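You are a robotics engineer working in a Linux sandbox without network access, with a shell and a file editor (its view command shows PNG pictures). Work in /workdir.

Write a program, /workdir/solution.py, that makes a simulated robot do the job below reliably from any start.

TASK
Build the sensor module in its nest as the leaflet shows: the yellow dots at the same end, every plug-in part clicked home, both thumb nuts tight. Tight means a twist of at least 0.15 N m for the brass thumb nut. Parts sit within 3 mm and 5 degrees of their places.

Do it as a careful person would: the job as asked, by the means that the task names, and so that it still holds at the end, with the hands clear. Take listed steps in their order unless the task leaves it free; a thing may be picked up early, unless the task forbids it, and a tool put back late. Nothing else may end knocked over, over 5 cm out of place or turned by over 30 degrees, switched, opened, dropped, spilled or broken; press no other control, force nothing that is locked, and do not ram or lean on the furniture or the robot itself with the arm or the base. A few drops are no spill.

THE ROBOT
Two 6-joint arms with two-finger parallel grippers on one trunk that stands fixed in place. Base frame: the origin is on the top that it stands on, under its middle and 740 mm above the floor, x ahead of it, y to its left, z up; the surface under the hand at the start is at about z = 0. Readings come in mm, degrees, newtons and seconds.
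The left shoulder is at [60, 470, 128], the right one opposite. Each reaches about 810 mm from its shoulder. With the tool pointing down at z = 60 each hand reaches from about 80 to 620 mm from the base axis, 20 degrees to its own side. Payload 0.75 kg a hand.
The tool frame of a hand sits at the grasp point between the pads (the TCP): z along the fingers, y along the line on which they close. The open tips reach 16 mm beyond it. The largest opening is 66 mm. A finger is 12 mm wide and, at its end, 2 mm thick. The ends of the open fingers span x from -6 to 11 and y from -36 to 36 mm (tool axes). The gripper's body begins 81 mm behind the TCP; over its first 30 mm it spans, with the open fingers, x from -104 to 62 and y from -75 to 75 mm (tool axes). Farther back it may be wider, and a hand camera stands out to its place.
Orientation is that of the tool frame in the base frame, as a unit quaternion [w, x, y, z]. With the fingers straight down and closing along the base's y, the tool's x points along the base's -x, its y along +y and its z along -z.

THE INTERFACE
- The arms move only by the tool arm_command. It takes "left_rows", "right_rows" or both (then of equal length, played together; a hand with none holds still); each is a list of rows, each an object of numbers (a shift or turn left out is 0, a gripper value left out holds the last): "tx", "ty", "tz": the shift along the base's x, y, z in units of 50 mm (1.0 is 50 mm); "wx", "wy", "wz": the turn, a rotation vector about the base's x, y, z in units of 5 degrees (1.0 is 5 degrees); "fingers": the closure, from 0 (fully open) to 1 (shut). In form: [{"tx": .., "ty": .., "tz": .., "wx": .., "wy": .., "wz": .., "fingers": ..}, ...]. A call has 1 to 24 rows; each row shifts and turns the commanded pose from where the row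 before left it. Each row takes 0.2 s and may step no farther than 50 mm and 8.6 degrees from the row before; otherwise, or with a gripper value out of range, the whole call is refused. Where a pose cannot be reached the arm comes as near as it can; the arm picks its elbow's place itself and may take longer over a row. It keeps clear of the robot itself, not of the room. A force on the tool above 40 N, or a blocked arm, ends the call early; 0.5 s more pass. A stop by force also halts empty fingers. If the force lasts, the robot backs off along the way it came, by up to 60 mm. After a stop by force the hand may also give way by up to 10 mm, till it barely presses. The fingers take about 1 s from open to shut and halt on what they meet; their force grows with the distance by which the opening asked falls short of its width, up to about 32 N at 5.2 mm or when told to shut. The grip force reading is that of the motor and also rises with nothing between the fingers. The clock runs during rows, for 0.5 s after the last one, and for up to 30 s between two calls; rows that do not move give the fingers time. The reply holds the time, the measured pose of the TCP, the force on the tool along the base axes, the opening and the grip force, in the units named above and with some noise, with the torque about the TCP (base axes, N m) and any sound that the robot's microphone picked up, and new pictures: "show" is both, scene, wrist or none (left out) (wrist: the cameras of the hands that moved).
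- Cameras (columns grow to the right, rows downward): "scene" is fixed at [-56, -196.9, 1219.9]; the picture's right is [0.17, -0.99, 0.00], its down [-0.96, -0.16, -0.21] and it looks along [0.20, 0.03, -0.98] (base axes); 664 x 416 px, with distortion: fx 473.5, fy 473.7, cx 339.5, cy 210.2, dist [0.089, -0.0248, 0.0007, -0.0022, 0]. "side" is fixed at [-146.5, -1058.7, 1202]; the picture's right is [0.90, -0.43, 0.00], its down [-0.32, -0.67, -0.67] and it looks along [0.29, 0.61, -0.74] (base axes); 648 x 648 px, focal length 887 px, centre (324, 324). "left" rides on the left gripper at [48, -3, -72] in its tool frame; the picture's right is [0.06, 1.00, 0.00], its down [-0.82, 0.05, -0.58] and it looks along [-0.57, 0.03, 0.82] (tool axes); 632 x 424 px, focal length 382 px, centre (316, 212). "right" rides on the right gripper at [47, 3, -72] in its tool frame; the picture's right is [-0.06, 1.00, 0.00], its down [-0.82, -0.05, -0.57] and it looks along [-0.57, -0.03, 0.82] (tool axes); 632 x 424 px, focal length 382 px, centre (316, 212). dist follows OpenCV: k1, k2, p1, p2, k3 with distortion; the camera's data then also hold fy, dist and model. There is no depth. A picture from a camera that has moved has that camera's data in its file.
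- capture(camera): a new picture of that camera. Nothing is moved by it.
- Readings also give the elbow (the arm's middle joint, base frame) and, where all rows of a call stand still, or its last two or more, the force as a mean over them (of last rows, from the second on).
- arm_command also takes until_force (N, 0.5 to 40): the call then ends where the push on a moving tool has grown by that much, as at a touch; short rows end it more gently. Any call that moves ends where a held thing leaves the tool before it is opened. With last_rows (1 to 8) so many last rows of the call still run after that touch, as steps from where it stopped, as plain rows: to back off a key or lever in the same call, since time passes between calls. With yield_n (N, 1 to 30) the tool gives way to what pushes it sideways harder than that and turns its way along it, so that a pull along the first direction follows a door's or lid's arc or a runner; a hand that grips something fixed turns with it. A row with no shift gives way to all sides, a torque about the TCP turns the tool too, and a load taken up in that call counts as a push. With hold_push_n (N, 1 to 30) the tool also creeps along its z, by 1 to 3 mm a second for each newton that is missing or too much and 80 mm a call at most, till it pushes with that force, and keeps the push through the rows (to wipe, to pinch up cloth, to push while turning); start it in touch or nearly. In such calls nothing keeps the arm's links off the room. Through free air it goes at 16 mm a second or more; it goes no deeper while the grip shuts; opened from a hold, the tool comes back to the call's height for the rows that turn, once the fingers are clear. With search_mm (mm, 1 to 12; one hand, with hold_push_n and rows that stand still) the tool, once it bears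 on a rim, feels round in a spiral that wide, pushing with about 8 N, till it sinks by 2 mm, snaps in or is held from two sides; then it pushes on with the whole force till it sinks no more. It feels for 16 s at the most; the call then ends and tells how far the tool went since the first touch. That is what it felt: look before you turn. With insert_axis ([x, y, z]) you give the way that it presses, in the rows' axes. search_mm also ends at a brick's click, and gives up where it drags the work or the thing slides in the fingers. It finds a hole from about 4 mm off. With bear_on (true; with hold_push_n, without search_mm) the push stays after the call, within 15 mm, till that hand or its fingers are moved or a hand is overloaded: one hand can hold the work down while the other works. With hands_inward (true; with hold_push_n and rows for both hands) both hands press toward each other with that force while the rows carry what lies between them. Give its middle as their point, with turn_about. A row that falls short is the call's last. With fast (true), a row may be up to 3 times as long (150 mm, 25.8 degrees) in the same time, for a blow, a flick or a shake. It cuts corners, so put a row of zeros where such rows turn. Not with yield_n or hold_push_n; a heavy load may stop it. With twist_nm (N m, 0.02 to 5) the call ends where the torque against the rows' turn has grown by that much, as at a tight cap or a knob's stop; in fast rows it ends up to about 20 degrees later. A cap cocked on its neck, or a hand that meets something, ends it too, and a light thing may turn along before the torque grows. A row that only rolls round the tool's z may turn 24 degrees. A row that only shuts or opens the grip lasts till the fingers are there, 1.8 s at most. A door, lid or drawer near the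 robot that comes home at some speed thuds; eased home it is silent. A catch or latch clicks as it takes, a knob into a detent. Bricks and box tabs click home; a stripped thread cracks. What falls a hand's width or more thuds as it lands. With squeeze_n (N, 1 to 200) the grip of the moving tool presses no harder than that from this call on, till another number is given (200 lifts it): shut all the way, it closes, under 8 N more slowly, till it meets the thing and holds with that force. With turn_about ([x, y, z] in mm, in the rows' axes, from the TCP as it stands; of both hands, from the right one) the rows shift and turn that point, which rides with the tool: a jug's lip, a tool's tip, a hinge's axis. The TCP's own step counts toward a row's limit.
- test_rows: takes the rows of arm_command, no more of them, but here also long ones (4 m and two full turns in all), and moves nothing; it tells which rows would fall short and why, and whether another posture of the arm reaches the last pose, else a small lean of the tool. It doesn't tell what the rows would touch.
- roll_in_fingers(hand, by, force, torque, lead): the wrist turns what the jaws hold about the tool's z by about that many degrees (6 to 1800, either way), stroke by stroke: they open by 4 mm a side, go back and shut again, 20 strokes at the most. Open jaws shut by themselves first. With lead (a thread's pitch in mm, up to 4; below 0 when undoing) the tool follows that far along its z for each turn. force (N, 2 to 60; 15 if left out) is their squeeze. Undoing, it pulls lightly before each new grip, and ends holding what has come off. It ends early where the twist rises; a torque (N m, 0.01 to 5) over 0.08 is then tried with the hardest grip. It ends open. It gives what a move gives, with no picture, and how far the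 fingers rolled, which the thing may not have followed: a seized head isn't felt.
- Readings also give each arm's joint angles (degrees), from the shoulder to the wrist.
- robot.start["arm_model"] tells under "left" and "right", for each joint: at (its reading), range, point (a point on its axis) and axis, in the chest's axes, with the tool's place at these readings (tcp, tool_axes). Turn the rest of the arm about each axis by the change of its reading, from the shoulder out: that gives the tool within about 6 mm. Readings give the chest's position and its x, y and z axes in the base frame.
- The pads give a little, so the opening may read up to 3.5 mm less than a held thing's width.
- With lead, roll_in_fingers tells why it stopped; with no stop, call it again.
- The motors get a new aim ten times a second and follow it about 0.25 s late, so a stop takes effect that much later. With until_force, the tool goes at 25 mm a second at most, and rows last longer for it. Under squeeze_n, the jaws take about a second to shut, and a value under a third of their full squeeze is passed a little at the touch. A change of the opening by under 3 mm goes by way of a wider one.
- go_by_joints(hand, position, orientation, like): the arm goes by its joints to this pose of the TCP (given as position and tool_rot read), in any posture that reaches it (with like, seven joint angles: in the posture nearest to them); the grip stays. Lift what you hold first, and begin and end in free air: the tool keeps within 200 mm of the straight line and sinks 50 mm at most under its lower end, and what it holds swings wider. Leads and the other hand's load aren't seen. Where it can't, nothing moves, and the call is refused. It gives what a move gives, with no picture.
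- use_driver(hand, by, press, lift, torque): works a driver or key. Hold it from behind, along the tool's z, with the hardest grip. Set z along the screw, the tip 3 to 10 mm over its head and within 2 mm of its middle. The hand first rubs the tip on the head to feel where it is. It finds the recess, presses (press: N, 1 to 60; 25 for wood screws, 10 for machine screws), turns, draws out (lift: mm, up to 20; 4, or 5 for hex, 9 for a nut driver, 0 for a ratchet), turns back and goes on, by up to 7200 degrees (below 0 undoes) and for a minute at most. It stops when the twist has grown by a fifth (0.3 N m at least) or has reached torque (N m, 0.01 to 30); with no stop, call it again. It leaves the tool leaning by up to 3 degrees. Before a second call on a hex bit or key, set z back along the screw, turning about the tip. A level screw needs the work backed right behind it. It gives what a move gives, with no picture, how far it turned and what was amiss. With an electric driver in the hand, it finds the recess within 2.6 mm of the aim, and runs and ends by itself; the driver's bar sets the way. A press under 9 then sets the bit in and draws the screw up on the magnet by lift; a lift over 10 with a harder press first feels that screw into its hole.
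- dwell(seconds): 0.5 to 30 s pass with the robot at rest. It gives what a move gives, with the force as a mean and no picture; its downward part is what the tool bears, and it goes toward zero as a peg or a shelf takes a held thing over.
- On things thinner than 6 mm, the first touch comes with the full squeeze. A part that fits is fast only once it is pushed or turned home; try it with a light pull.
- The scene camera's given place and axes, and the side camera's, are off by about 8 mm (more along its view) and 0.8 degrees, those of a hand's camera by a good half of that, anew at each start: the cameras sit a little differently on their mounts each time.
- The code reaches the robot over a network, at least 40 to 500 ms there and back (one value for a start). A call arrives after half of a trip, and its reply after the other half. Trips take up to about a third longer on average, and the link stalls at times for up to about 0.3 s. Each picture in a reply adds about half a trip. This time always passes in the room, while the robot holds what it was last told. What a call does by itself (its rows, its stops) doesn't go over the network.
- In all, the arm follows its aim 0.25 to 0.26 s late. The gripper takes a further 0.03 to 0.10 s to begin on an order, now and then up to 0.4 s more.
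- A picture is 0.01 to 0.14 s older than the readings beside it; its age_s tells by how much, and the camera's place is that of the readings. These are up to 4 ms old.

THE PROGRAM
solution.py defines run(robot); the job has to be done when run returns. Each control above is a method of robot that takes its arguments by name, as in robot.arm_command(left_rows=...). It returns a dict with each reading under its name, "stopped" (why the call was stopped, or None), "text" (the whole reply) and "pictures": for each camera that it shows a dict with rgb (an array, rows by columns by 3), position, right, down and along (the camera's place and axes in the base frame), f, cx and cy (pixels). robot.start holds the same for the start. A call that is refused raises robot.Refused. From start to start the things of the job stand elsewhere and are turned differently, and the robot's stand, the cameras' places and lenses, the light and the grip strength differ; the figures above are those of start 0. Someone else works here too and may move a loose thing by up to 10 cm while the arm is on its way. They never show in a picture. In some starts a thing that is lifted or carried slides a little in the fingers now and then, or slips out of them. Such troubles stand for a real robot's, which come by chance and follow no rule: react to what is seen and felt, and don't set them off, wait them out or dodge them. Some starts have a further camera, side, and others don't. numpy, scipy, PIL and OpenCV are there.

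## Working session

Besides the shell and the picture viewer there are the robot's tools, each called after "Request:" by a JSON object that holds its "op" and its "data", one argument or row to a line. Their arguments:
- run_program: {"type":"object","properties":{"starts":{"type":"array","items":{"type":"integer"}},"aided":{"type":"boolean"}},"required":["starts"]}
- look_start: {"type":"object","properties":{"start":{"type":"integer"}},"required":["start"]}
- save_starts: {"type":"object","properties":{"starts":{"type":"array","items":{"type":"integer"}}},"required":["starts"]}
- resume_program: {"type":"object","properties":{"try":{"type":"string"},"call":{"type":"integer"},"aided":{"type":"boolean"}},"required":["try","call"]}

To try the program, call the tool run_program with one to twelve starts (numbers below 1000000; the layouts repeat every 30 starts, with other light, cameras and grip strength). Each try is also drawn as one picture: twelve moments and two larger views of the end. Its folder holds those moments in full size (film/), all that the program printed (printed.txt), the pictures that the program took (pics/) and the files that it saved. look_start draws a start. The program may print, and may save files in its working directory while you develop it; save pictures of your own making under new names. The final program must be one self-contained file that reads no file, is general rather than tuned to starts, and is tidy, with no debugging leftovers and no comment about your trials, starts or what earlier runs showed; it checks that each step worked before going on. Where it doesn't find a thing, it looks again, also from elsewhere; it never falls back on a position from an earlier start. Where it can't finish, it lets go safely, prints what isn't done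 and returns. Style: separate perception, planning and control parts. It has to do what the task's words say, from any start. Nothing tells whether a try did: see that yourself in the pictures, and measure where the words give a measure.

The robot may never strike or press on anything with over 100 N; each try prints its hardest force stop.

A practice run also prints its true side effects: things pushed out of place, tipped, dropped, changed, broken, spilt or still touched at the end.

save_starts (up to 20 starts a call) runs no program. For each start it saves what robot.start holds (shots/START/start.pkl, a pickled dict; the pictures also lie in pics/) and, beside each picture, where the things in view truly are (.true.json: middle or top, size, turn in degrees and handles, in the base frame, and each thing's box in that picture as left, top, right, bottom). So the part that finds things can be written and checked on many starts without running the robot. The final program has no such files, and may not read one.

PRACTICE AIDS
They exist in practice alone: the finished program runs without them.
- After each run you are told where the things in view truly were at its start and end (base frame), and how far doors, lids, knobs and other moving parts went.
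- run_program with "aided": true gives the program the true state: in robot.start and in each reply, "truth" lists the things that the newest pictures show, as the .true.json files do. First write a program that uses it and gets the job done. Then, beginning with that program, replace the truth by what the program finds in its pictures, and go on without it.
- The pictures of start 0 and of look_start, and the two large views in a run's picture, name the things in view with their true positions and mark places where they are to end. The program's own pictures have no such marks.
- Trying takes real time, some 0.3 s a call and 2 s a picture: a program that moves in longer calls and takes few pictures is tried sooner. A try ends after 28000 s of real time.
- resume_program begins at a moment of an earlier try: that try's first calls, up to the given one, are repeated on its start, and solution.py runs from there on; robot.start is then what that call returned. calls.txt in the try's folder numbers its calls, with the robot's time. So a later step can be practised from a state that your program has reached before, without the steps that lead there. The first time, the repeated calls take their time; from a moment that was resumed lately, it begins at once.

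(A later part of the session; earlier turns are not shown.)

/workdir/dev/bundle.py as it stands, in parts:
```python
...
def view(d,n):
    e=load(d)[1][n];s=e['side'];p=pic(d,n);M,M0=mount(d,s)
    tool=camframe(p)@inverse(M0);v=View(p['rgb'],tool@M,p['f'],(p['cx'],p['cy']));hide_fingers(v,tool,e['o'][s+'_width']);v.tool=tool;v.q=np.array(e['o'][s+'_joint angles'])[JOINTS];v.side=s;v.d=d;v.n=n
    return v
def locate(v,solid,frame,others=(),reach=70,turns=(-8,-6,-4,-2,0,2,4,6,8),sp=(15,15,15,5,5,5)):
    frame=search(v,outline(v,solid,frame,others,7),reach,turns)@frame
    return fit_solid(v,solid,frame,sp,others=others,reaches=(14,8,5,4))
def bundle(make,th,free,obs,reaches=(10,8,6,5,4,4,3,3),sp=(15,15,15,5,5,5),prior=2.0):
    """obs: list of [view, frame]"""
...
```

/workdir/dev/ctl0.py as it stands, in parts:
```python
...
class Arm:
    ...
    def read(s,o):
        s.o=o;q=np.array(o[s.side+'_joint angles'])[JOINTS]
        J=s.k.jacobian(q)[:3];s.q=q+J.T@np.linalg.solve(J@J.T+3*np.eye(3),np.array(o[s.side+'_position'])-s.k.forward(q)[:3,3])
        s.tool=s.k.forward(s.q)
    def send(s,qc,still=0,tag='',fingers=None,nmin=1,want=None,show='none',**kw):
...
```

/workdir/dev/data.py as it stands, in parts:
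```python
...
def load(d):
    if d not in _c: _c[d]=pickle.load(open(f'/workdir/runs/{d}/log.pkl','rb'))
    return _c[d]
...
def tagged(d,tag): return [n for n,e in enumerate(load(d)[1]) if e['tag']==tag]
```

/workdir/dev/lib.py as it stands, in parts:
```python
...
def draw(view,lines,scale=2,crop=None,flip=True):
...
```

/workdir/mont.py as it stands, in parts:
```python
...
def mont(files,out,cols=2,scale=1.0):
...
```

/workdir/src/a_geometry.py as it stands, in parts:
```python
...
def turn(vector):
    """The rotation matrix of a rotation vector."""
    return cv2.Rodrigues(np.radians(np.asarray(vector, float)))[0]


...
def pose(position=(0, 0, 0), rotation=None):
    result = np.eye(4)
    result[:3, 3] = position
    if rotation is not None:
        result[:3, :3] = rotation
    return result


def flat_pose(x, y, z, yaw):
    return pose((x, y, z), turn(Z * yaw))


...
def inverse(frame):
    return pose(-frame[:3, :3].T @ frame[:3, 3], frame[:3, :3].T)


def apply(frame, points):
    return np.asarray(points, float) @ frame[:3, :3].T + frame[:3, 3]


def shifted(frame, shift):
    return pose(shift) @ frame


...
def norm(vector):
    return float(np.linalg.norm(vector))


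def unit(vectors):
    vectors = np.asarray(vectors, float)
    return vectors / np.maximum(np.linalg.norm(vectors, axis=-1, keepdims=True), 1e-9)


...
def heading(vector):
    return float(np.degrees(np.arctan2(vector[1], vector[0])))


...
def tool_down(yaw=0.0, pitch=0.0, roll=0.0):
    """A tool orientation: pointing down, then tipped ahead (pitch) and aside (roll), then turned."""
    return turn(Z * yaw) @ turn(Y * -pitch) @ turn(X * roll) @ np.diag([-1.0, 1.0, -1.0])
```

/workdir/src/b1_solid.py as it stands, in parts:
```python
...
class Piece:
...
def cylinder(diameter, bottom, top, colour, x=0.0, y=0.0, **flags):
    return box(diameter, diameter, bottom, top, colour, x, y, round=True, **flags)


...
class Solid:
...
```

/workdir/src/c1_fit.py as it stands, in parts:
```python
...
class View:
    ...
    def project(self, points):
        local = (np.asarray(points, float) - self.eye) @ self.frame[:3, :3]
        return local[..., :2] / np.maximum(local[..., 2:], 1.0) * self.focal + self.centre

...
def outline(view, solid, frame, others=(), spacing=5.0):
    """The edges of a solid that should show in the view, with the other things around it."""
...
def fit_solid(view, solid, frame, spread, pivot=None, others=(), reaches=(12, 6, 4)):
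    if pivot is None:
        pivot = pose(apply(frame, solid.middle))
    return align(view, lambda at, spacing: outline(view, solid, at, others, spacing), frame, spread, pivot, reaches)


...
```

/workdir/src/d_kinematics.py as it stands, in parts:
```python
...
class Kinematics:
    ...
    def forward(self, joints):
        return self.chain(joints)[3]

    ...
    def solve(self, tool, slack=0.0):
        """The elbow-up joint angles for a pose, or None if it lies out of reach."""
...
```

View /workdir/pics/a.png

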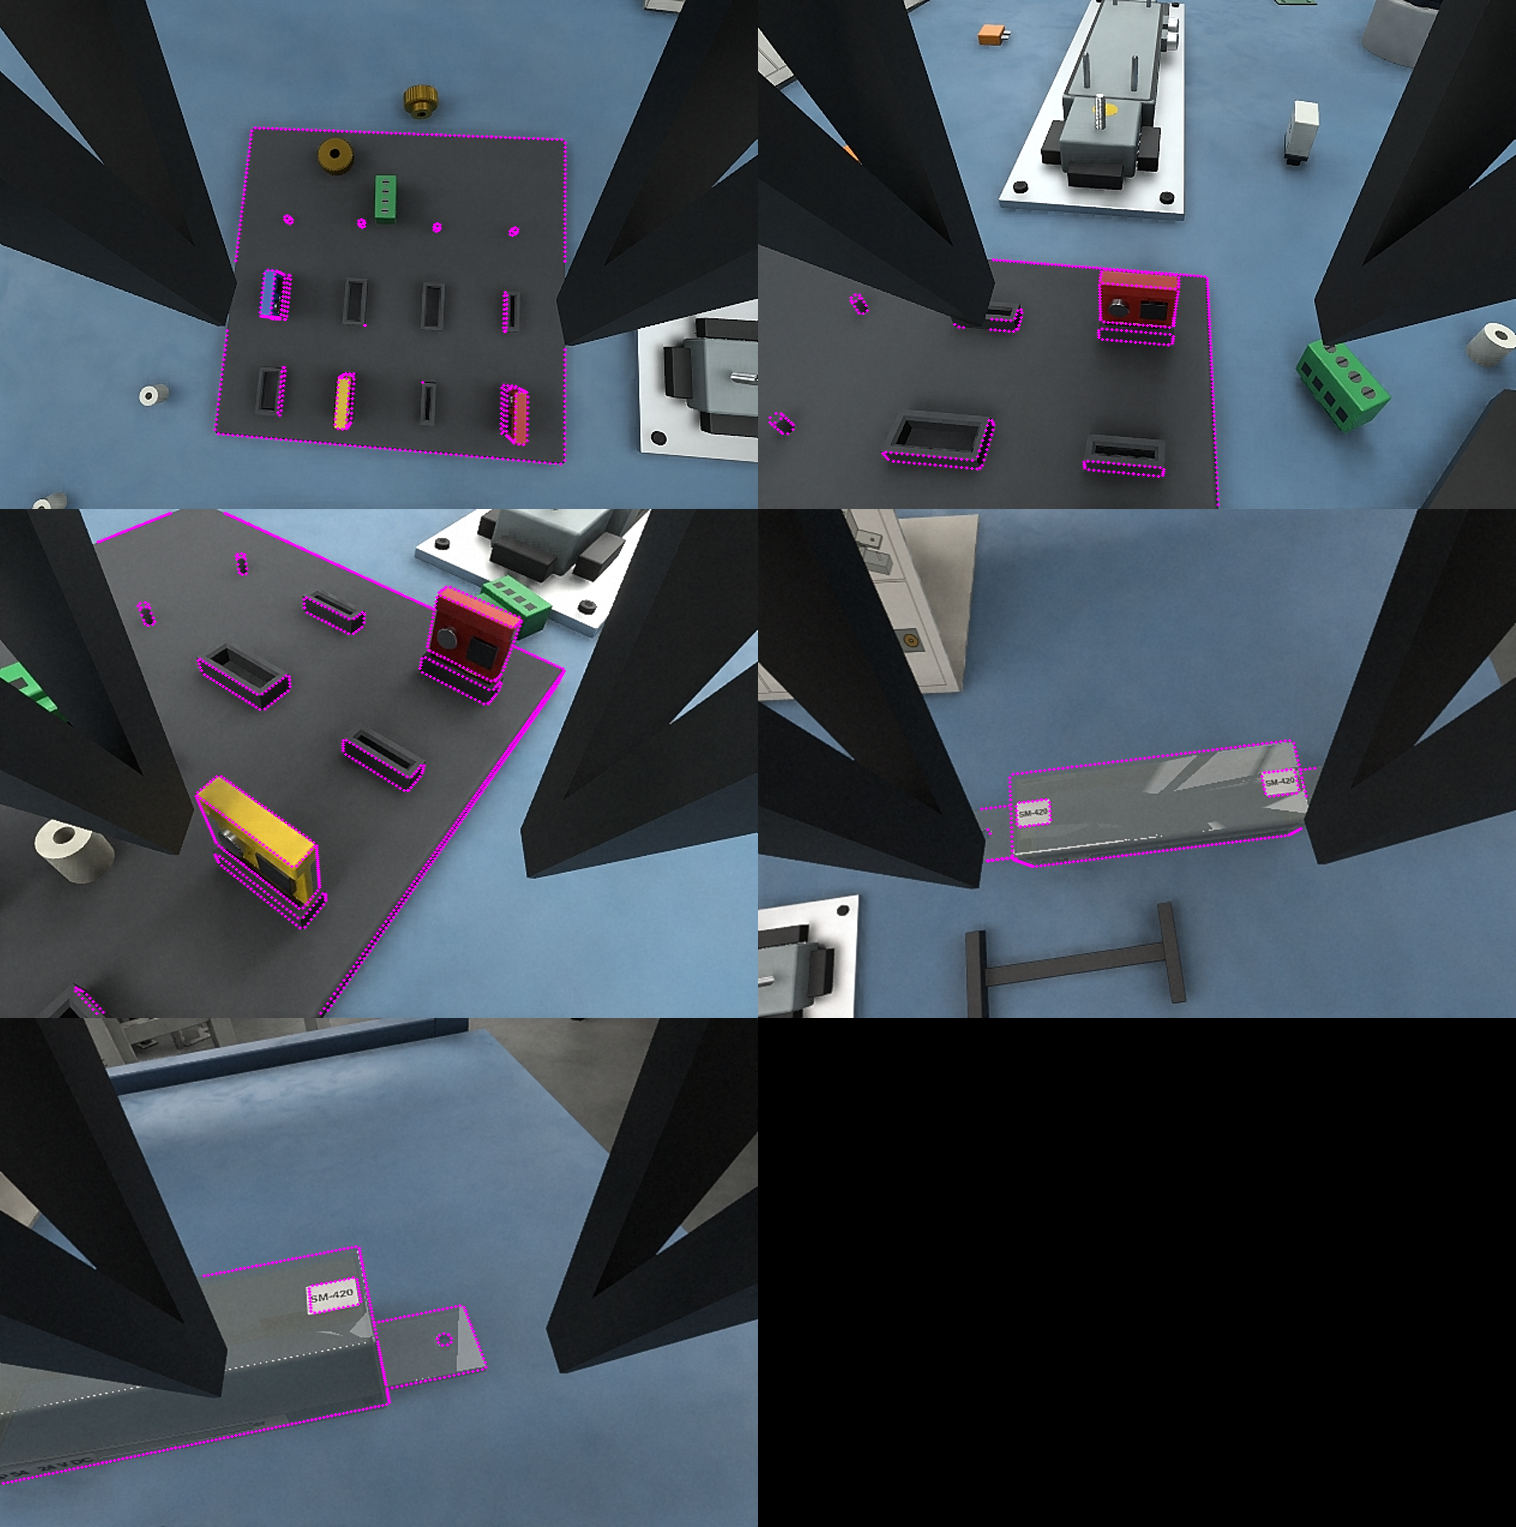

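```bash
cd /workdir/dev; cat > t9.py <<'E'
from bundle import *
import inspect
G=(60,160,90)
def plug(a=13,b=28,top=23,n=7,na=8,nb=24,sp=6.2,sd=4.2,hz=12,hs=4.2,hh=4.5):
    P=[box(a,b,n,top,G),box(na,nb,0,n,G)]
    for k in (-1.5,-.5,.5,1.5):
        P+=[cylinder(sd,top,top+.05,(170,170,172),0,k*sp,gloss=True),box(a+.1,hs,hz-hh/2,hz+hh/2,(45,50,48),0,k*sp)]
    return P
def relay(a=14,b=28,top=31,n=7,na=9,nb=23,s=10):
    return [box(a,b,s,top,(215,215,210)),box(a,b,n,s,(50,50,52)),box(na,nb,0,n,(50,50,52))]
def fuse(a=9,b=26,top=25,n=7,ba=2,bw=6.5,by=6):
    return [box(a,b,n,top,(205,115,35))]+[box(ba,bw,0,n,(170,170,172),0,s*by,gloss=True) for s in (-1,1)]
def nut(d=24,top=16,c=5,cd=12,hd=6.5):
    return [cylinder(d,c,top,(170,135,40),gloss=True),cylinder(cd,0,c,(170,135,40),gloss=True),cylinder(hd,-.05,top+.05,(30,20,10))]
def spacer(d=12,top=14,hd=4.6):
    return [cylinder(d,0,top,(210,210,205)),cylinder(hd,-.05,top+.05,(50,55,60))]
ims=[]
for name,make,fix in (('terminal plug',plug,('b',)),('relay',relay,('b',)),('blade fuse',fuse,('b',)),('brass thumb nut',nut,('d',)),('spacer',spacer,('d',))):
  th={k:p.default for k,p in inspect.signature(make).parameters.items()};S=Solid(make());obs=[]
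  for d in ('009_start7','009_start25'):
    for n in tagged(d,name):
        v=view(d,n);tr=[t for t in load(d)[1][n]['o']['truth'] if t['name']==name]
        if not tr: continue
        t=min(tr,key=lambda t:norm(v.project(t['centre'])-[316,170]));h=t['foot_top_z'][1]-t['foot_top_z'][0];size=S.high-S.low
        if t['tilt']<10: Rs=[turn(Z*t['yaw'])]
        elif t['tilt']>80: Rs=[turn(Z*(t['yaw']+y))@turn((Y if abs(h-size[0])<3 else X)*90) for y in (0,90,180,270)]
        else: continue
        oth=[(Solid([box(400,400,0,8,(64,64,66))]),pose((*t['centre'][:2],0)))] if t['foot_top_z'][0]>5 else []
        f=max((locate(v,S,pose(t['centre'],R)@pose(-S.middle),oth,turns=(-5,0,5)) for R in Rs),key=lambda f:f.support)
        print(n,round(f.support,2),end='; ')
        if f.support>.3: obs.append([v,f.frame,oth])
  print()
  th=bundle(make,th,[k for k in th if k not in fix],obs,reaches=(8,6,5,4,3,3),prior=2);S=Solid(make(**th))
  ims+=[draw(o[0],[outline(o[0],S,o[1],o[2],spacing=3).pixels],2.6,(300,300)) for o in obs[::max(1,len(obs)//5)][:5]]
mont(ims,'/workdir/pics/a.png',5,1)
E
python t9.py
```

```text
1 0.79; 4 0.73; 7 0.71; 10 0.84; 13 0.0; 16 0.71; 1 0.68; 4 0.63; 7 0.59; 10 0.62; 13 0.49; 16 0.58; 
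res [0.15 0.24] a=13.09(0.17) top=23.11(0.20) n=6.18(0.16) na=6.62(0.58) nb=23.30(0.34) sp=6.39(0.06) sd=4.41(0.13) hz=12.58(0.16) hs=4.02(0.13) hh=4.97(0.16)
19 0.79; 22 0.68; 25 0.69; 19 0.7; 22 0.57; 25 0.55; 
res [0.09 0.17] a=13.79(0.16) top=30.82(0.54) n=5.93(0.38) na=7.59(0.43) nb=22.55(1.04) s=9.04(0.34)
28 0.63; 31 0.55; 34 0.61; 37 0.57; 40 0.7; 28 0.59; 30 0.7; 33 0.57; 
res [0.2  0.31] a=7.59(0.35) top=24.89(0.30) n=5.89(0.24) ba=1.55(0.71) bw=6.22(0.30) by=6.03(0.15)
43 0.86; 46 0.77; 49 0.78; 52 0.73; 55 0.47; 58 0.47; 36 0.53; 39 0.62; 42 0.52; 45 0.62; 
res [0.27 0.74] top=15.49(0.25) c=5.94(0.23) cd=13.62(0.62) hd=7.86(0.26)
61 0.83; 64 0.8; 48 0.79; 51 0.77; 54 0.75; 
res [0.04 0.08] top=14.11(0.69) hd=4.41(0.17)
```

View /workdir/pics/a.png

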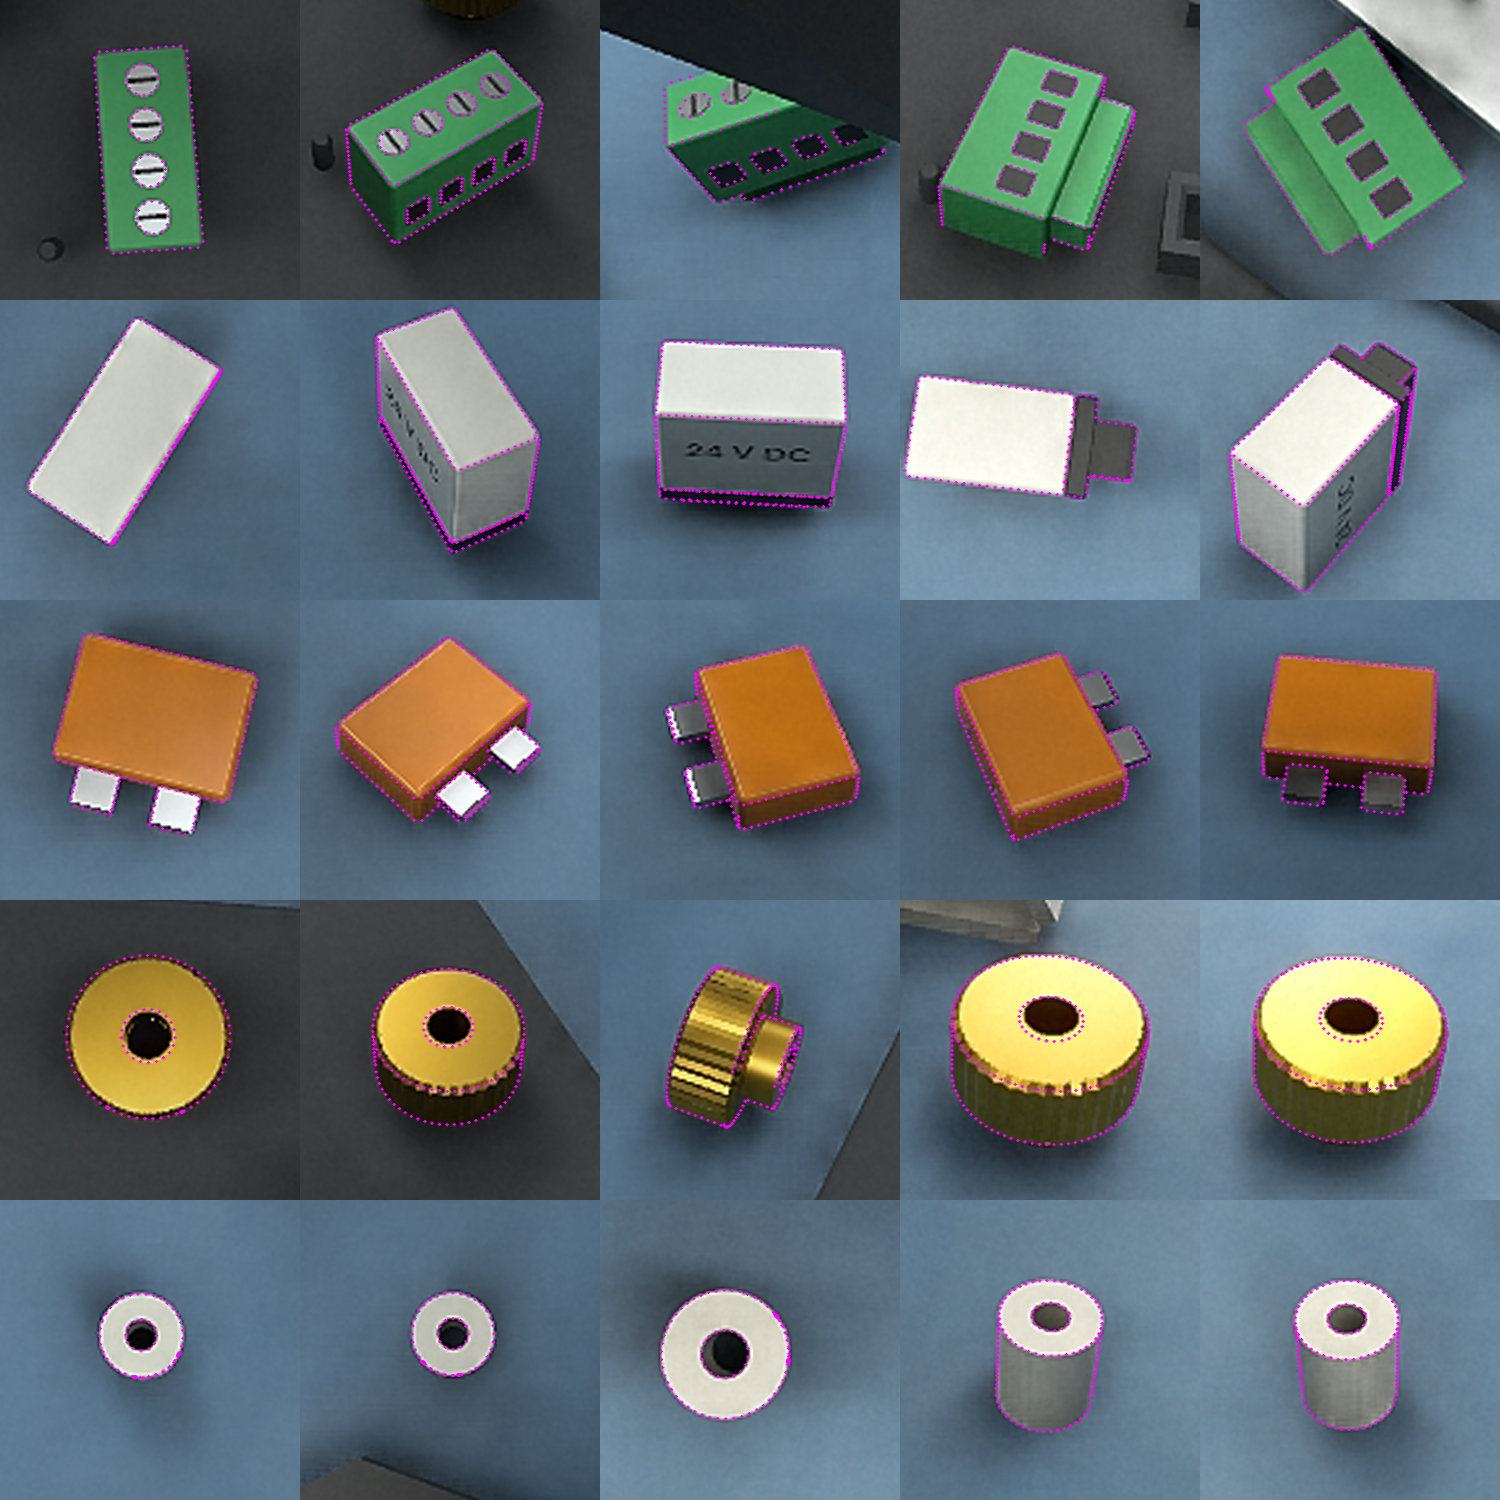

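```bash
cd /workdir; cat > src/b2_models.py <<'E'
# =============================================================================
# Shapes: the things of the job. The module's x runs from the yellow dot to the far end
# =============================================================================

PLATE_TOP = 6.0
HOUSING_TOP = PLATE_TOP + 22.2
POST_TOP, STUD_TOP = HOUSING_TOP + 21.5, HOUSING_TOP + 19.6
POSTS = [(x, y) for x in (-83.0, 83.0) for y in (-15.0, 15.0)]
STUDS = (-132.5, 132.5)
SPACER_HEIGHT, PCB, SOCKET_TOP, NOSE = 14.0, 1.6, 8.6, 6.0
EAR = 3.0
TRAY_TOP, HOLDER_TOP = 8.0, 15.0

BLACK, SLATE, STEEL, WHITE = (40, 40, 42), (64, 64, 66), (170, 170, 172), (212, 212, 207)
HOUSING_GREY, DOT, GREEN, BRASS = (140, 152, 152), (220, 182, 36), (60, 160, 90), (170, 135, 40)
CARD_COLOURS = {"red card": (185, 50, 45), "blue card": (45, 85, 190), "yellow card": (218, 178, 36)}

# kind, place along the board, outer size and colour
SOCKETS = [("plug", -66.5, 13.8, 29.5, (40, 130, 65)), ("fuse", -47.5, 8.4, 24.7, (50, 50, 52)),
           ("fuse", -28.5, 8.4, 24.7, (50, 50, 52)), ("relay", -9.5, 15.0, 29.0, (195, 195, 190)),
           ("red card", 9.5, 8.9, 28.8, (180, 45, 42)), ("blue card", 28.5, 8.9, 28.8, (45, 85, 185)),
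           ("yellow card", 47.5, 8.9, 28.8, (210, 170, 30)), ("plug", 66.5, 13.8, 29.5, (40, 130, 65))]
# place on the tray and outer size
HOLDERS = [(0, 0, 28.8, 8.9), (0, 50, 24.7, 8.4), (0, 100, 28.8, 8.9), (0, 150, 29.5, 14.0),
           (60, 0, 24.7, 8.4), (60, 50, 29.5, 14.5), (60, 100, 29.5, 14.5), (60, 150, 28.8, 8.9)]


def nest_shape():
    top = HOUSING_TOP
    pieces = [box(350, 99.5, 0, PLATE_TOP, (200, 200, 203), gloss=True),
              box(194.4, 56.6, PLATE_TOP, top, HOUSING_GREY), box(296, 41.2, PLATE_TOP, top - 0.01, HOUSING_GREY),
              box(194.4, 56.5, top, top + 0.05, (55, 55, 55)), box(189, 51.1, top, top + 0.1, HOUSING_GREY),
              cylinder(14.7, top, top + 0.05, DOT, -111.1)]
    pieces += [cylinder(3.9, top, POST_TOP, (75, 85, 90), x, y) for x, y in POSTS]
    pieces += [cylinder(5.8, top, STUD_TOP, (70, 75, 80), x, gloss=True, traced=False) for x in STUDS]
    pieces += [box(17, 17, top - 19, top - 3, STEEL, x, -37.5, gloss=True, traced=False) for x in (46, 77)]
    for end in (-1, 1):
        pieces.append(box(11, 29.4, PLATE_TOP, PLATE_TOP + 10, BLACK, end * 154.3))
        for side in (-1, 1):
            pieces += [box(34.4, 11.7, PLATE_TOP, PLATE_TOP + 10, BLACK, end * 122.6, side * 27.8),
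                       cylinder(7.5, PLATE_TOP, PLATE_TOP + 3, BLACK, end * 165.1, side * 40)]
    return Solid(pieces)


def board_shape():
    pieces = [box(180, 45.8, 0, PCB, (40, 90, 52), gloss=True), cylinder(12.4, PCB, PCB + 0.05, DOT, -82.3)]
    pieces += [cylinder(5.2, PCB, PCB + 0.05, (90, 110, 130), x, y) for x, y in POSTS]
    return Solid(pieces + [box(length, width, PCB, SOCKET_TOP, colour, x) for _, x, length, width, colour in SOCKETS])


def cover_shape():
    pieces = [box(194.4, 57.2, 0, 55, (115, 130, 132), gloss=True), box(296.5, 40.3, 0, EAR, (108, 128, 142), gloss=True)]
    for end, x in zip((-1, 1), STUDS):
        pieces += [cylinder(7.5, EAR, EAR + 0.05, BENCH, x), box(23.5, 16.5, 55, 55.05, WHITE, end * 82)]
    return Solid(pieces)


def tray_shape():
    pieces = [box(209, 218.6, 0, TRAY_TOP, SLATE, 74.7, 75.3)]
    pieces += [cylinder(3.5, TRAY_TOP, 16, BLACK, 112, y) for y in (0, 50, 100, 150)]
    return Solid(pieces + [box(length, width, TRAY_TOP, HOLDER_TOP, SLATE, x, y) for x, y, length, width in HOLDERS])


def card_shape(colour):
    return Solid([box(6.7, 27.7, 25, 31, colour), box(3, 27.7, NOSE + 1, 25, colour),
                  box(3, 23, 0, NOSE + 1, colour, traced=False), box(6, 22, 11, 22, BLACK, traced=False)])


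def plug_shape():
    pieces = [box(13, 28, NOSE, 23, GREEN), box(7.2, 23.4, 0, NOSE, GREEN)]
    for y in (-9.6, -3.2, 3.2, 9.6):
        pieces += [cylinder(4.4, 23, 23.05, STEEL, 0, y, gloss=True), box(13.1, 4, 10, 15, (45, 50, 48), 0, y)]
    return Solid(pieces)


def bored(pieces, diameter, height, colour):
    return Solid(pieces + [cylinder(diameter, z - 0.05, z + 0.05, colour) for z in (0, height)])


SHAPES = {
    "nest": nest_shape(), "board": board_shape(), "cover": cover_shape(), "tray": tray_shape(), "plug": plug_shape(),
    "relay": Solid([box(13.9, 28, 9, 31, WHITE), box(13.9, 28, NOSE, 9, BLACK), box(8, 22.6, 0, NOSE, BLACK)]),
    "fuse": Solid([box(8.4, 26, NOSE, 25, (205, 115, 35))]
                  + [box(2, 6.2, 0, NOSE, STEEL, 0, y, gloss=True) for y in (-6, 6)]),
    "nut": bored([cylinder(23.8, 6, 15.8, BRASS, gloss=True), cylinder(13.6, 0, 6, BRASS, gloss=True)], 6.6, 15.8, (30, 20, 10)),
    "spacer": bored([cylinder(12, 0, SPACER_HEIGHT, WHITE)], 4.5, SPACER_HEIGHT, (50, 55, 60)),
    **{kind: card_shape(colour) for kind, colour in CARD_COLOURS.items()},
}
E
cat > dev/exp_cal.py <<'E'
CAM={'left':(np.array([48,-3,-72.]),np.array([-.57,.03,.82])),'right':(np.array([47,3,-72.]),np.array([-.57,-.03,.82]))}
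BODY=np.array([[x,y,z] for x in (-104,80) for y in (-75,75) for z in (-60,-130)]+[[0,y,16] for y in (-36,36)])
def lookq(A,target,dist,yaw,pitch,roll):
    R=tool_down(yaw,pitch,roll);c,a=CAM[A.side];a=unit(a+np.array([.1,0,.07]))
    T=pose(np.array(target)-R@(c+a*dist),R)
    P=apply(T,BODY)
    if P[:,2].min()<75 or P[:,0].max()>500 or np.hypot(P[:,0],P[:,1]).min()<110 or norm(T[:2,3])<150: return
    return A.k.solve(T)
def safe(A,q):
    for s in np.linspace(0,1,15):
        P=apply(A.k.forward(A.q+s*(q-A.q)),BODY)
        if P[:,2].min()<65 or P[:,0].max()>510 or np.hypot(P[:,0],P[:,1]).min()<100: return False
    return True
def sync(A,T):
    q=np.roll(Rotation.from_matrix(T[:3,:3]).as_quat(),1)
    o=A.r.go_by_joints(hand=A.side,position=[float(x) for x in T[:3,3]],orientation=[float(x) for x in q]);print(o['text'][:300]);A.read(o);A.cmd=T;A.qc=A.k.solve(T)
    print('sync',A.side,np.round(A.qc-A.q,2),o['clock'])
def run(robot):
    log=[];rng=np.random.default_rng(1)
    L=Arm(robot,'left',log);R=Arm(robot,'right',log)
    th={}
    for t in robot.start['truth']: th.setdefault(t['name'],[]).append(t)
    b=np.array(th['circuit board'][0]['centre']);red=np.array(th['red sensor card'][0]['centre']);red[2]=0
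    nest=red+[20,-250,0]
    sync(L,pose([300,450,220],tool_down()));sync(R,pose([300,-450,220],tool_down()))
    for A,targets in ((L,(('nest',nest+[0,70,0]),('tray',red+[60,75,0]))),(R,(('nest',nest+[0,-70,0]),('board',b)))):
        A.bias*=0
        for tag,t in targets:
            k=0
            for i in range(3000):
                q=lookq(A,t+rng.normal(0,25,3)*[1,1,0],rng.uniform(170,320),heading(t-A.k.shoulder)+rng.uniform(-170,170),rng.uniform(-45,35),rng.normal(0,12))
                if q is None or not safe(A,q) or abs(q-A.q).max()>130: continue
                A.send(q,show='wrist',tag=tag,still=1);k+=1
                if A.o['stopped']: print('stopped',A.o['text']);return
                if k>=(22 if tag=='nest' else 14): break
        A.send(A.k.solve(shifted(A.tool,[0,0,30])) if A.k.solve(shifted(A.tool,[0,0,30])) is not None else A.q)
        sync(A,pose([300,450*np.sign(A.k.shoulder[1]),220],tool_down()))
    pickle.dump((robot.start,log),open('log.pkl','wb'))
E
cat src/a_geometry.py src/d_kinematics.py dev/ctl0.py dev/exp_cal.py > solution.py
```

```text
(no output)
```

Request:
{"op": "run_program", "data": {
  "starts": [7,25,12],
  "aided": true
}}

```text
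start 7: the program ran to its end; ended at 201 s after 78 calls; force stops 0; side effects: none; picture: runs/010_start7/film.png
truly, at the start (base frame, mm): circuit board middle [107.0, -205.0, 5.0], turned 100.0 degrees; clear cover middle [348.0, -303.0, 28.0], turned -91.0 degrees; spacer middle [158.0, 641.0, 7.0], turned -118.0 degrees; spacer middle [95.0, 346.0, 7.0], turned -66.0 degrees; spacer middle [231.0, 583.0, 7.0], turned -100.0 degrees; spacer middle [294.0, 564.0, 7.0], turned -123.0 degrees; terminal plug middle [366.0, 439.0, 20.0], turned -88.0 degrees; blade fuse middle [405.0, 242.0, 5.0], turned -43.0 degrees; blade fuse middle [390.0, 42.0, 5.0], turned 5.0 degrees; relay middle [150.0, 202.0, 16.0], turned -10.0 degrees; red sensor card middle [240.0, 355.0, 25.0], turned -90.0 degrees; blue sensor card middle [300.0, 505.0, 25.0], turned -90.0 degrees; yellow sensor card middle [240.0, 455.0, 25.0], turned -90.0 degrees; terminal plug middle [165.0, 278.0, 12.0], turned 29.0 degrees; brass thumb nut middle [396.0, 475.0, 16.0], turned -90.0 degrees; brass thumb nut middle [440.0, 420.0, 12.0], turned -84.0 degrees
truly, at the end (base frame, mm): circuit board middle [107.0, -205.0, 5.0], turned 100.0 degrees; clear cover middle [348.0, -303.0, 28.0], turned -91.0 degrees; spacer middle [158.0, 641.0, 7.0], turned -118.0 degrees; spacer middle [95.0, 346.0, 7.0], turned -66.0 degrees; spacer middle [231.0, 583.0, 7.0], turned -100.0 degrees; spacer middle [294.0, 564.0, 7.0], turned -123.0 degrees; terminal plug middle [366.0, 439.0, 20.0], turned -88.0 degrees; blade fuse middle [405.0, 242.0, 5.0], turned -43.0 degrees; blade fuse middle [390.0, 42.0, 5.0], turned 5.0 degrees; relay middle [150.0, 202.0, 16.0], turned -10.0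 degrees; red sensor card middle [240.0, 355.0, 25.0], turned -90.0 degrees; blue sensor card middle [300.0, 505.0, 25.0], turned -90.0 degrees; yellow sensor card middle [240.0, 455.0, 25.0], turned -90.0 degrees; terminal plug middle [165.0, 278.0, 12.0], turned 29.0 degrees; brass thumb nut middle [396.0, 475.0, 16.0], turned -90.0 degrees; brass thumb nut middle [440.0, 420.0, 12.0], turned -84.0 degrees
clock: 1.4
left_position: [301.5, 448.1, 215.5]
left_tool_rot: [-0.012, 0.001, 1.0, 0.0]
left_contact_force: [11.3, -1.9, 6.5]
left_moment: [-0.02, 0.36, 0.02]
left_width: 65.9
left_grip_force: 0.1
left_joint angles: [5.0, -21.1, 0.0, 113.8, 0.1, 88.7, 4.9]
left_elbow: [8.1, 475.1, 428.9]
right_posi
sync left [-0.29 -1.27  0.16 -0.14 -0.27 -0.14] 1.4
clock: 2.5
left_position: [300.8, 449.1, 215.2]
left_tool_rot: [-0.011, 0.0, 1.0, 0.0]
left_contact_force: [10.6, -2.3, 5.7]
left_moment: [0.01, 0.4, 0.05]
left_width: 65.9
left_grip_force: 0.1
left_joint angles: [4.9, -21.2, 0.0, 114.0, 0.1, 88.6, 4.8]
left_elbow: [7.0, 474.9, 428.9]
right_position
sync right [ 0.31 -1.45  0.24  0.14  0.17  0.46] 2.5
clock: 97.5
left_position: [299.4, 450.5, 212.8]
left_tool_rot: [-0.012, -0.004, 1.0, -0.003]
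left_contact_force: [-2.2, 1.2, -8.2]
left_moment: [-0.15, -0.4, 0.03]
left_width: 65.9
left_grip_force: 0.1
left_joint angles: [4.4, -21.5, 0.0, 114.7, 0.4, 88.2, 4.8]
left_elbow: [5.1, 473.9, 429.0]
right
sync left [ 0.4  -0.83 -0.72 -0.37  0.21 -0.04] 97.5
clock: 200.5
left_position: [299.4, 450.2, 216.7]
left_tool_rot: [-0.007, 0.001, 1.0, 0.0]
left_contact_force: [0.8, -0.1, 0.3]
left_moment: [0.0, 0.0, 0.04]
left_width: 65.9
left_grip_force: 0.0
left_joint angles: [4.7, -21.9, 0.0, 114.2, 0.1, 88.5, 4.6]
left_elbow: [3.9, 475.1, 428.9]
right_positi
sync right [-0.22 -1.36 -0.03 -0.09  0.09  0.36] 200.5

start 25: the program ran to its end; ended at 221 s after 78 calls; force stops 0; side effects: none; picture: runs/010_start25/film.png
truly, at the start (base frame, mm): circuit board middle [148.0, -274.0, 5.0], turned -68.0 degrees; clear cover middle [502.0, -398.0, 28.0], turned 157.0 degrees; spacer middle [480.0, 446.0, 7.0], turned -148.0 degrees; spacer middle [358.0, -28.0, 7.0], turned -24.0 degrees; spacer middle [411.0, 417.0, 15.0], turned -82.0 degrees; spacer middle [283.0, 375.0, 15.0], turned 163.0 degrees; terminal plug middle [339.0, 347.0, 15.0], turned -8.0 degrees; blade fuse middle [135.0, 65.0, 5.0], turned -5.0 degrees; blade fuse middle [399.0, -124.0, 5.0], turned 58.0 degrees; relay middle [314.0, 485.0, 14.0], turned -179.0 degrees; red sensor card middle [248.0, 250.0, 25.0], turned -88.0 degrees; blue sensor card middle [301.0, 402.0, 25.0], turned -88.0 degrees; yellow sensor card middle [244.0, 350.0, 25.0], turned -88.0 degrees; terminal plug middle [257.0, 191.0, 7.0], turned -107.0 degrees; brass thumb nut middle [513.0, 208.0, 8.0], turned -105.0 degrees; brass thumb nut middle [456.0, 162.0, 8.0], turned -115.0 degrees
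truly, at the end (base frame, mm): circuit board middle [148.0, -274.0, 5.0], turned -68.0 degrees; clear cover middle [502.0, -398.0, 28.0], turned 157.0 degrees; spacer middle [480.0, 446.0, 7.0], turned -148.0 degrees; spacer middle [358.0, -28.0, 7.0], turned -24.0 degrees; spacer middle [411.0, 417.0, 15.0], turned -82.0 degrees; spacer middle [283.0, 375.0, 15.0], turned 163.0 degrees; terminal plug middle [339.0, 347.0, 15.0], turned -8.0 degrees; blade fuse middle [135.0, 65.0, 5.0], turned -5.0 degrees; blade fuse middle [399.0, -124.0, 5.0], turned 58.0 degrees; relay middle [314.0, 485.0, 14.0], turned -179.0 degrees; red sensor card middle [248.0, 250.0, 25.0], turned -88.0 degrees; blue sensor card middle [301.0, 402.0, 25.0], turned -88.0 degrees; yellow sensor card middle [244.0, 350.0, 25.0], turned -88.0 degrees; terminal plug middle [257.0, 191.0, 7.0], turned -107.0 degrees; brass thumb nut middle [513.0, 208.0, 8.0], turned -105.0 degrees; brass thumb nut middle [456.0, 162.0, 8.0], turned -115.0 degrees
clock: 1.3
left_position: [301.7, 448.1, 215.2]
left_tool_rot: [-0.013, 0.001, 1.0, 0.001]
left_contact_force: [11.7, -2.1, 5.2]
left_moment: [-0.06, 0.32, 0.03]
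left_width: 66.1
left_grip_force: 0.1
left_joint angles: [5.2, -21.0, 0.0, 113.8, 0.0, 88.7, 5.1]
left_elbow: [8.0, 475.1, 428.9]
right_po
sync left [-0.42 -1.36  0.18  0.01 -0.27 -0.34] 1.3
clock: 3.7
left_position: [301.3, 448.9, 214.4]
left_tool_rot: [-0.013, 0.0, 1.0, 0.001]
left_contact_force: [10.4, -1.5, 4.8]
left_moment: [-0.03, 0.31, 0.06]
left_width: 66.1
left_grip_force: 0.1
left_joint angles: [5.0, -21.1, 0.0, 113.9, 0.0, 88.7, 5.0]
left_elbow: [8.0, 475.1, 428.9]
right_posi
sync right [-0.22 -1.3   0.21  0.02 -0.25 -0.24] 3.7
clock: 106.8
left_position: [302.6, 448.0, 214.3]
left_tool_rot: [-0.01, 0.0, 1.0, 0.0]
left_contact_force: [11.4, -1.4, 3.2]
left_moment: [-0.09, -0.17, 0.02]
left_width: 66.1
left_grip_force: 0.0
left_joint angles: [5.1, -21.0, 0.0, 114.0, 0.1, 88.2, 5.0]
left_elbow: [8.0, 475.0, 429.0]
right_posi
sync left [-0.34 -1.33 -0.02 -0.1   0.21 -0.24] 106.8
clock: 221.2
left_position: [299.4, 450.0, 216.4]
left_tool_rot: [-0.006, -0.001, 1.0, 0.001]
left_contact_force: [0.4, 0.8, -0.2]
left_moment: [-0.01, -0.03, 0.0]
left_width: 66.1
left_grip_force: 0.1
left_joint angles: [4.8, -22.0, 0.0, 114.3, 0.0, 88.3, 4.9]
left_elbow: [2.9, 475.0, 429.0]
right_
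sync right [-0.05  0.16 -0.8  -0.01  0.1   0.66] 221.2

start 12: the program ran to its end; ended at 236 s after 78 calls; force stops 0; side effects: none; picture: runs/010_start12/film.png
truly, at the start (base frame, mm): circuit board middle [79.0, -285.0, 5.0], turned 42.0 degrees; clear cover middle [378.0, -404.0, 28.0], turned -85.0 degrees; spacer middle [489.0, 319.0, 7.0], turned 21.0 degrees; spacer middle [263.0, 221.0, 15.0], turned 159.0 degrees; spacer middle [348.0, 414.0, 15.0], turned 140.0 degrees; spacer middle [404.0, 489.0, 7.0], turned 28.0 degrees; terminal plug middle [300.0, 355.0, 21.0], turned -90.0 degrees; blade fuse middle [93.0, 170.0, 5.0], turned 137.0 degrees; blade fuse middle [308.0, 322.0, 15.0], turned -106.0 degrees; relay middle [389.0, 174.0, 16.0], turned 24.0 degrees; red sensor card middle [240.0, 255.0, 25.0], turned -90.0 degrees; blue sensor card middle [300.0, 405.0, 25.0], turned -90.0 degrees; yellow sensor card middle [240.0, 355.0, 25.0], turned -90.0 degrees; terminal plug middle [151.0, 350.0, 12.0], turned 58.0 degrees; brass thumb nut middle [409.0, 342.0, 16.0], turned -107.0 degrees; brass thumb nut middle [372.0, 298.0, 16.0], turned -173.0 degrees
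truly, at the end (base frame, mm): circuit board middle [79.0, -285.0, 5.0], turned 42.0 degrees; clear cover middle [378.0, -404.0, 28.0], turned -85.0 degrees; spacer middle [489.0, 319.0, 7.0], turned 21.0 degrees; spacer middle [263.0, 221.0, 15.0], turned 159.0 degrees; spacer middle [348.0, 414.0, 15.0], turned 140.0 degrees; spacer middle [404.0, 489.0, 7.0], turned 28.0 degrees; terminal plug middle [300.0, 355.0, 21.0], turned -90.0 degrees; blade fuse middle [93.0, 170.0, 5.0], turned 137.0 degrees; blade fuse middle [308.0, 322.0, 15.0], turned -106.0 degrees; relay middle [389.0, 174.0, 16.0], turned 24.0 degrees; red sensor card middle [240.0, 255.0, 25.0], turned -90.0 degrees; blue sensor card middle [300.0, 405.0, 25.0], turned -90.0 degrees; yellow sensor card middle [240.0, 355.0, 25.0], turned -90.0 degrees; terminal plug middle [151.0, 350.0, 12.0], turned 58.0 degrees; brass thumb nut middle [409.0, 342.0, 16.0], turned -107.0 degrees; brass thumb nut middle [372.0, 298.0, 16.0], turned -173.0 degrees
clock: 1.2
left_position: [299.4, 448.2, 222.2]
left_tool_rot: [0.0, 0.0, 1.0, 0.001]
left_contact_force: [0.5, -0.8, 7.1]
left_moment: [-0.05, 0.24, 0.07]
left_width: 66.0
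left_grip_force: 0.0
left_joint angles: [5.3, -22.4, 0.0, 113.6, -0.1, 88.9, 5.2]
left_elbow: [1.1, 475.1, 428.0]
right_positio
sync left [-0.53  0.05  0.38  0.11 -0.49 -0.44] 1.2
clock: 2.6
left_position: [299.4, 448.8, 221.4]
left_tool_rot: [0.0, 0.0, 1.0, 0.001]
left_contact_force: [1.7, -1.1, 6.6]
left_moment: [-0.06, 0.31, 0.05]
left_width: 66.0
left_grip_force: 0.1
left_joint angles: [5.1, -22.4, 0.0, 113.8, -0.1, 88.7, 5.1]
left_elbow: [1.1, 475.1, 428.0]
right_positio
sync right [ 0.06 -1.5   0.38  0.1   0.23  0.36] 2.6
clock: 115.4
left_position: [302.9, 448.2, 215.6]
left_tool_rot: [-0.008, -0.001, 1.0, 0.001]
left_contact_force: [12.1, -1.5, 4.5]
left_moment: [-0.1, -0.29, 0.03]
left_width: 66.0
left_grip_force: 0.0
left_joint angles: [5.1, -21.1, 0.0, 113.8, 0.0, 88.3, 5.2]
left_elbow: [8.0, 475.1, 429.0]
right
sync left [-0.35 -1.26  0.18 -0.01  0.12 -0.44] 115.4
clock: 236.3
left_position: [299.7, 449.9, 216.5]
left_tool_rot: [-0.006, -0.001, 1.0, 0.002]
left_contact_force: [0.2, -0.9, -0.2]
left_moment: [-0.01, 0.01, -0.03]
left_width: 66.0
left_grip_force: 0.1
left_joint angles: [4.9, -21.9, 0.0, 114.3, -0.1, 88.4, 4.9]
left_elbow: [3.0, 475.0, 429.0]
rig
sync right [-0.24 -1.4   0.1  -0.11 -0.36 -0.44] 236.3
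```

```bash
cd /workdir/dev
cat > t10.py <<'E'
from bundle import *
tr=SHAPES['tray'].pieces
TRAY=Solid(tr+sum([[Piece((p.centre[1]+x,p.centre[0]+y,p.centre[2]+9),(p.half[1],p.half[0],p.half[2]),p.colour,p.round,p.gloss,p.traced) for p in SHAPES[k].pieces] for k,x,y in (('red card',0,0),('yellow card',0,100),('blue card',60,150))],[]))
out={}
for d in ('010_start7','010_start25','010_start12'):
    th={t['name']:t for t in load(d)[0]['truth']};r=th['red sensor card'];b=th['circuit board']
    ft=flat_pose(*r['centre'][:2],0,r['yaw']+90)
    G={'tray':(TRAY,ft),'board':(SHAPES['board'],flat_pose(*b['centre'][:2],0,b['yaw'])),'nest':(SHAPES['nest'],ft@flat_pose(20,-255,0,-90))}
    for tag,(S,F) in G.items():
        print(d,tag,end=': ')
        for n in tagged(d,tag):
            v=view(d,n);f=locate(v,S,F,reach=90);f=fit_solid(v,S,f.frame,(30,30,30,10,10,10),reaches=(8,5,4,3));print(round(f.support,2),end=' ')
            e=load(d)[1][n]
            out[d,n]=dict(tag=tag,side=v.side,tool=v.tool,q=e['q'],q0=e['q0'],qc=e['qc'],rel=inverse(v.tool)@f.frame,fit=f,guess=F,S=S.middle)
        print()
pickle.dump(out,open('cal.pkl','wb'))
E
time python t10.py
```

```text
010_start7 tray: 0.69 0.67 0.7 0.68 0.7 0.65 0.66 0.69 0.66 0.7 0.67 0.64 0.61 0.67 
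010_start7 board: 0.64 0.65 0.66 0.49 0.48 0.66 0.69 0.47 0.66 0.69 0.56 0.59 0.64 0.71 
010_start7 nest: 0.75 0.76 0.75 0.76 0.73 0.67 0.71 0.66 0.61 0.72 0.76 0.67 0.73 0.72 0.71 0.66 0.64 0.77 0.76 0.77 0.75 0.72 0.69 0.71 0.75 0.76 0.7 0.68 0.75 0.68 0.73 0.71 0.7 0.71 0.7 0.64 0.63 0.71 0.75 0.73 0.72 0.67 0.72 0.74 
010_start25 tray: 0.64 0.7 0.68 0.59 0.65 0.59 0.66 0.68 0.66 0.59 0.62 0.64 0.62 0.64 
010_start25 board: 0.57 0.68 0.52 0.65 0.61 0.67 0.62 0.66 0.68 0.67 0.64 0.58 0.62 0.58 
010_start25 nest: 0.75 0.78 0.75 0.72 0.67 0.64 0.68 0.76 0.67 0.69 0.72 0.67 0.74 0.79 0.58 0.78 0.74 0.75 0.51 0.7 0.77 0.65 0.76 0.74 0.69 0.73 0.7 0.72 0.7 0.7 0.77 0.75 0.42 0.73 0.66 0.58 0.56 0.72 0.76 0.72 0.75 0.72 0.63 0.76 
010_start12 tray: 0.61 0.6 0.59 0.66 0.62 0.56 0.6 0.65 0.59 0.52 0.61 0.55 0.57 0.64 
010_start12 board: 0.69 0.68 0.68 0.54 0.59 0.57 0.59 0.57 0.65 0.67 0.64 0.54 0.53 0.57 
010_start12 nest: 0.71 0.76 0.76 0.73 0.66 0.65 0.69 0.75 0.63 0.74 0.72 0.62 0.68 0.79 0.52 0.79 0.71 0.72 0.47 0.73 0.61 0.76 0.7 0.71 0.75 0.78 0.72 0.75 0.74 0.72 0.7 0.64 0.54 0.53 0.73 0.73 0.71 0.71 0.71 0.65 0.75 0.66 0.6 0.75 
real	0m56.557s
user	0m55.108s
sys	0m1.373s
```

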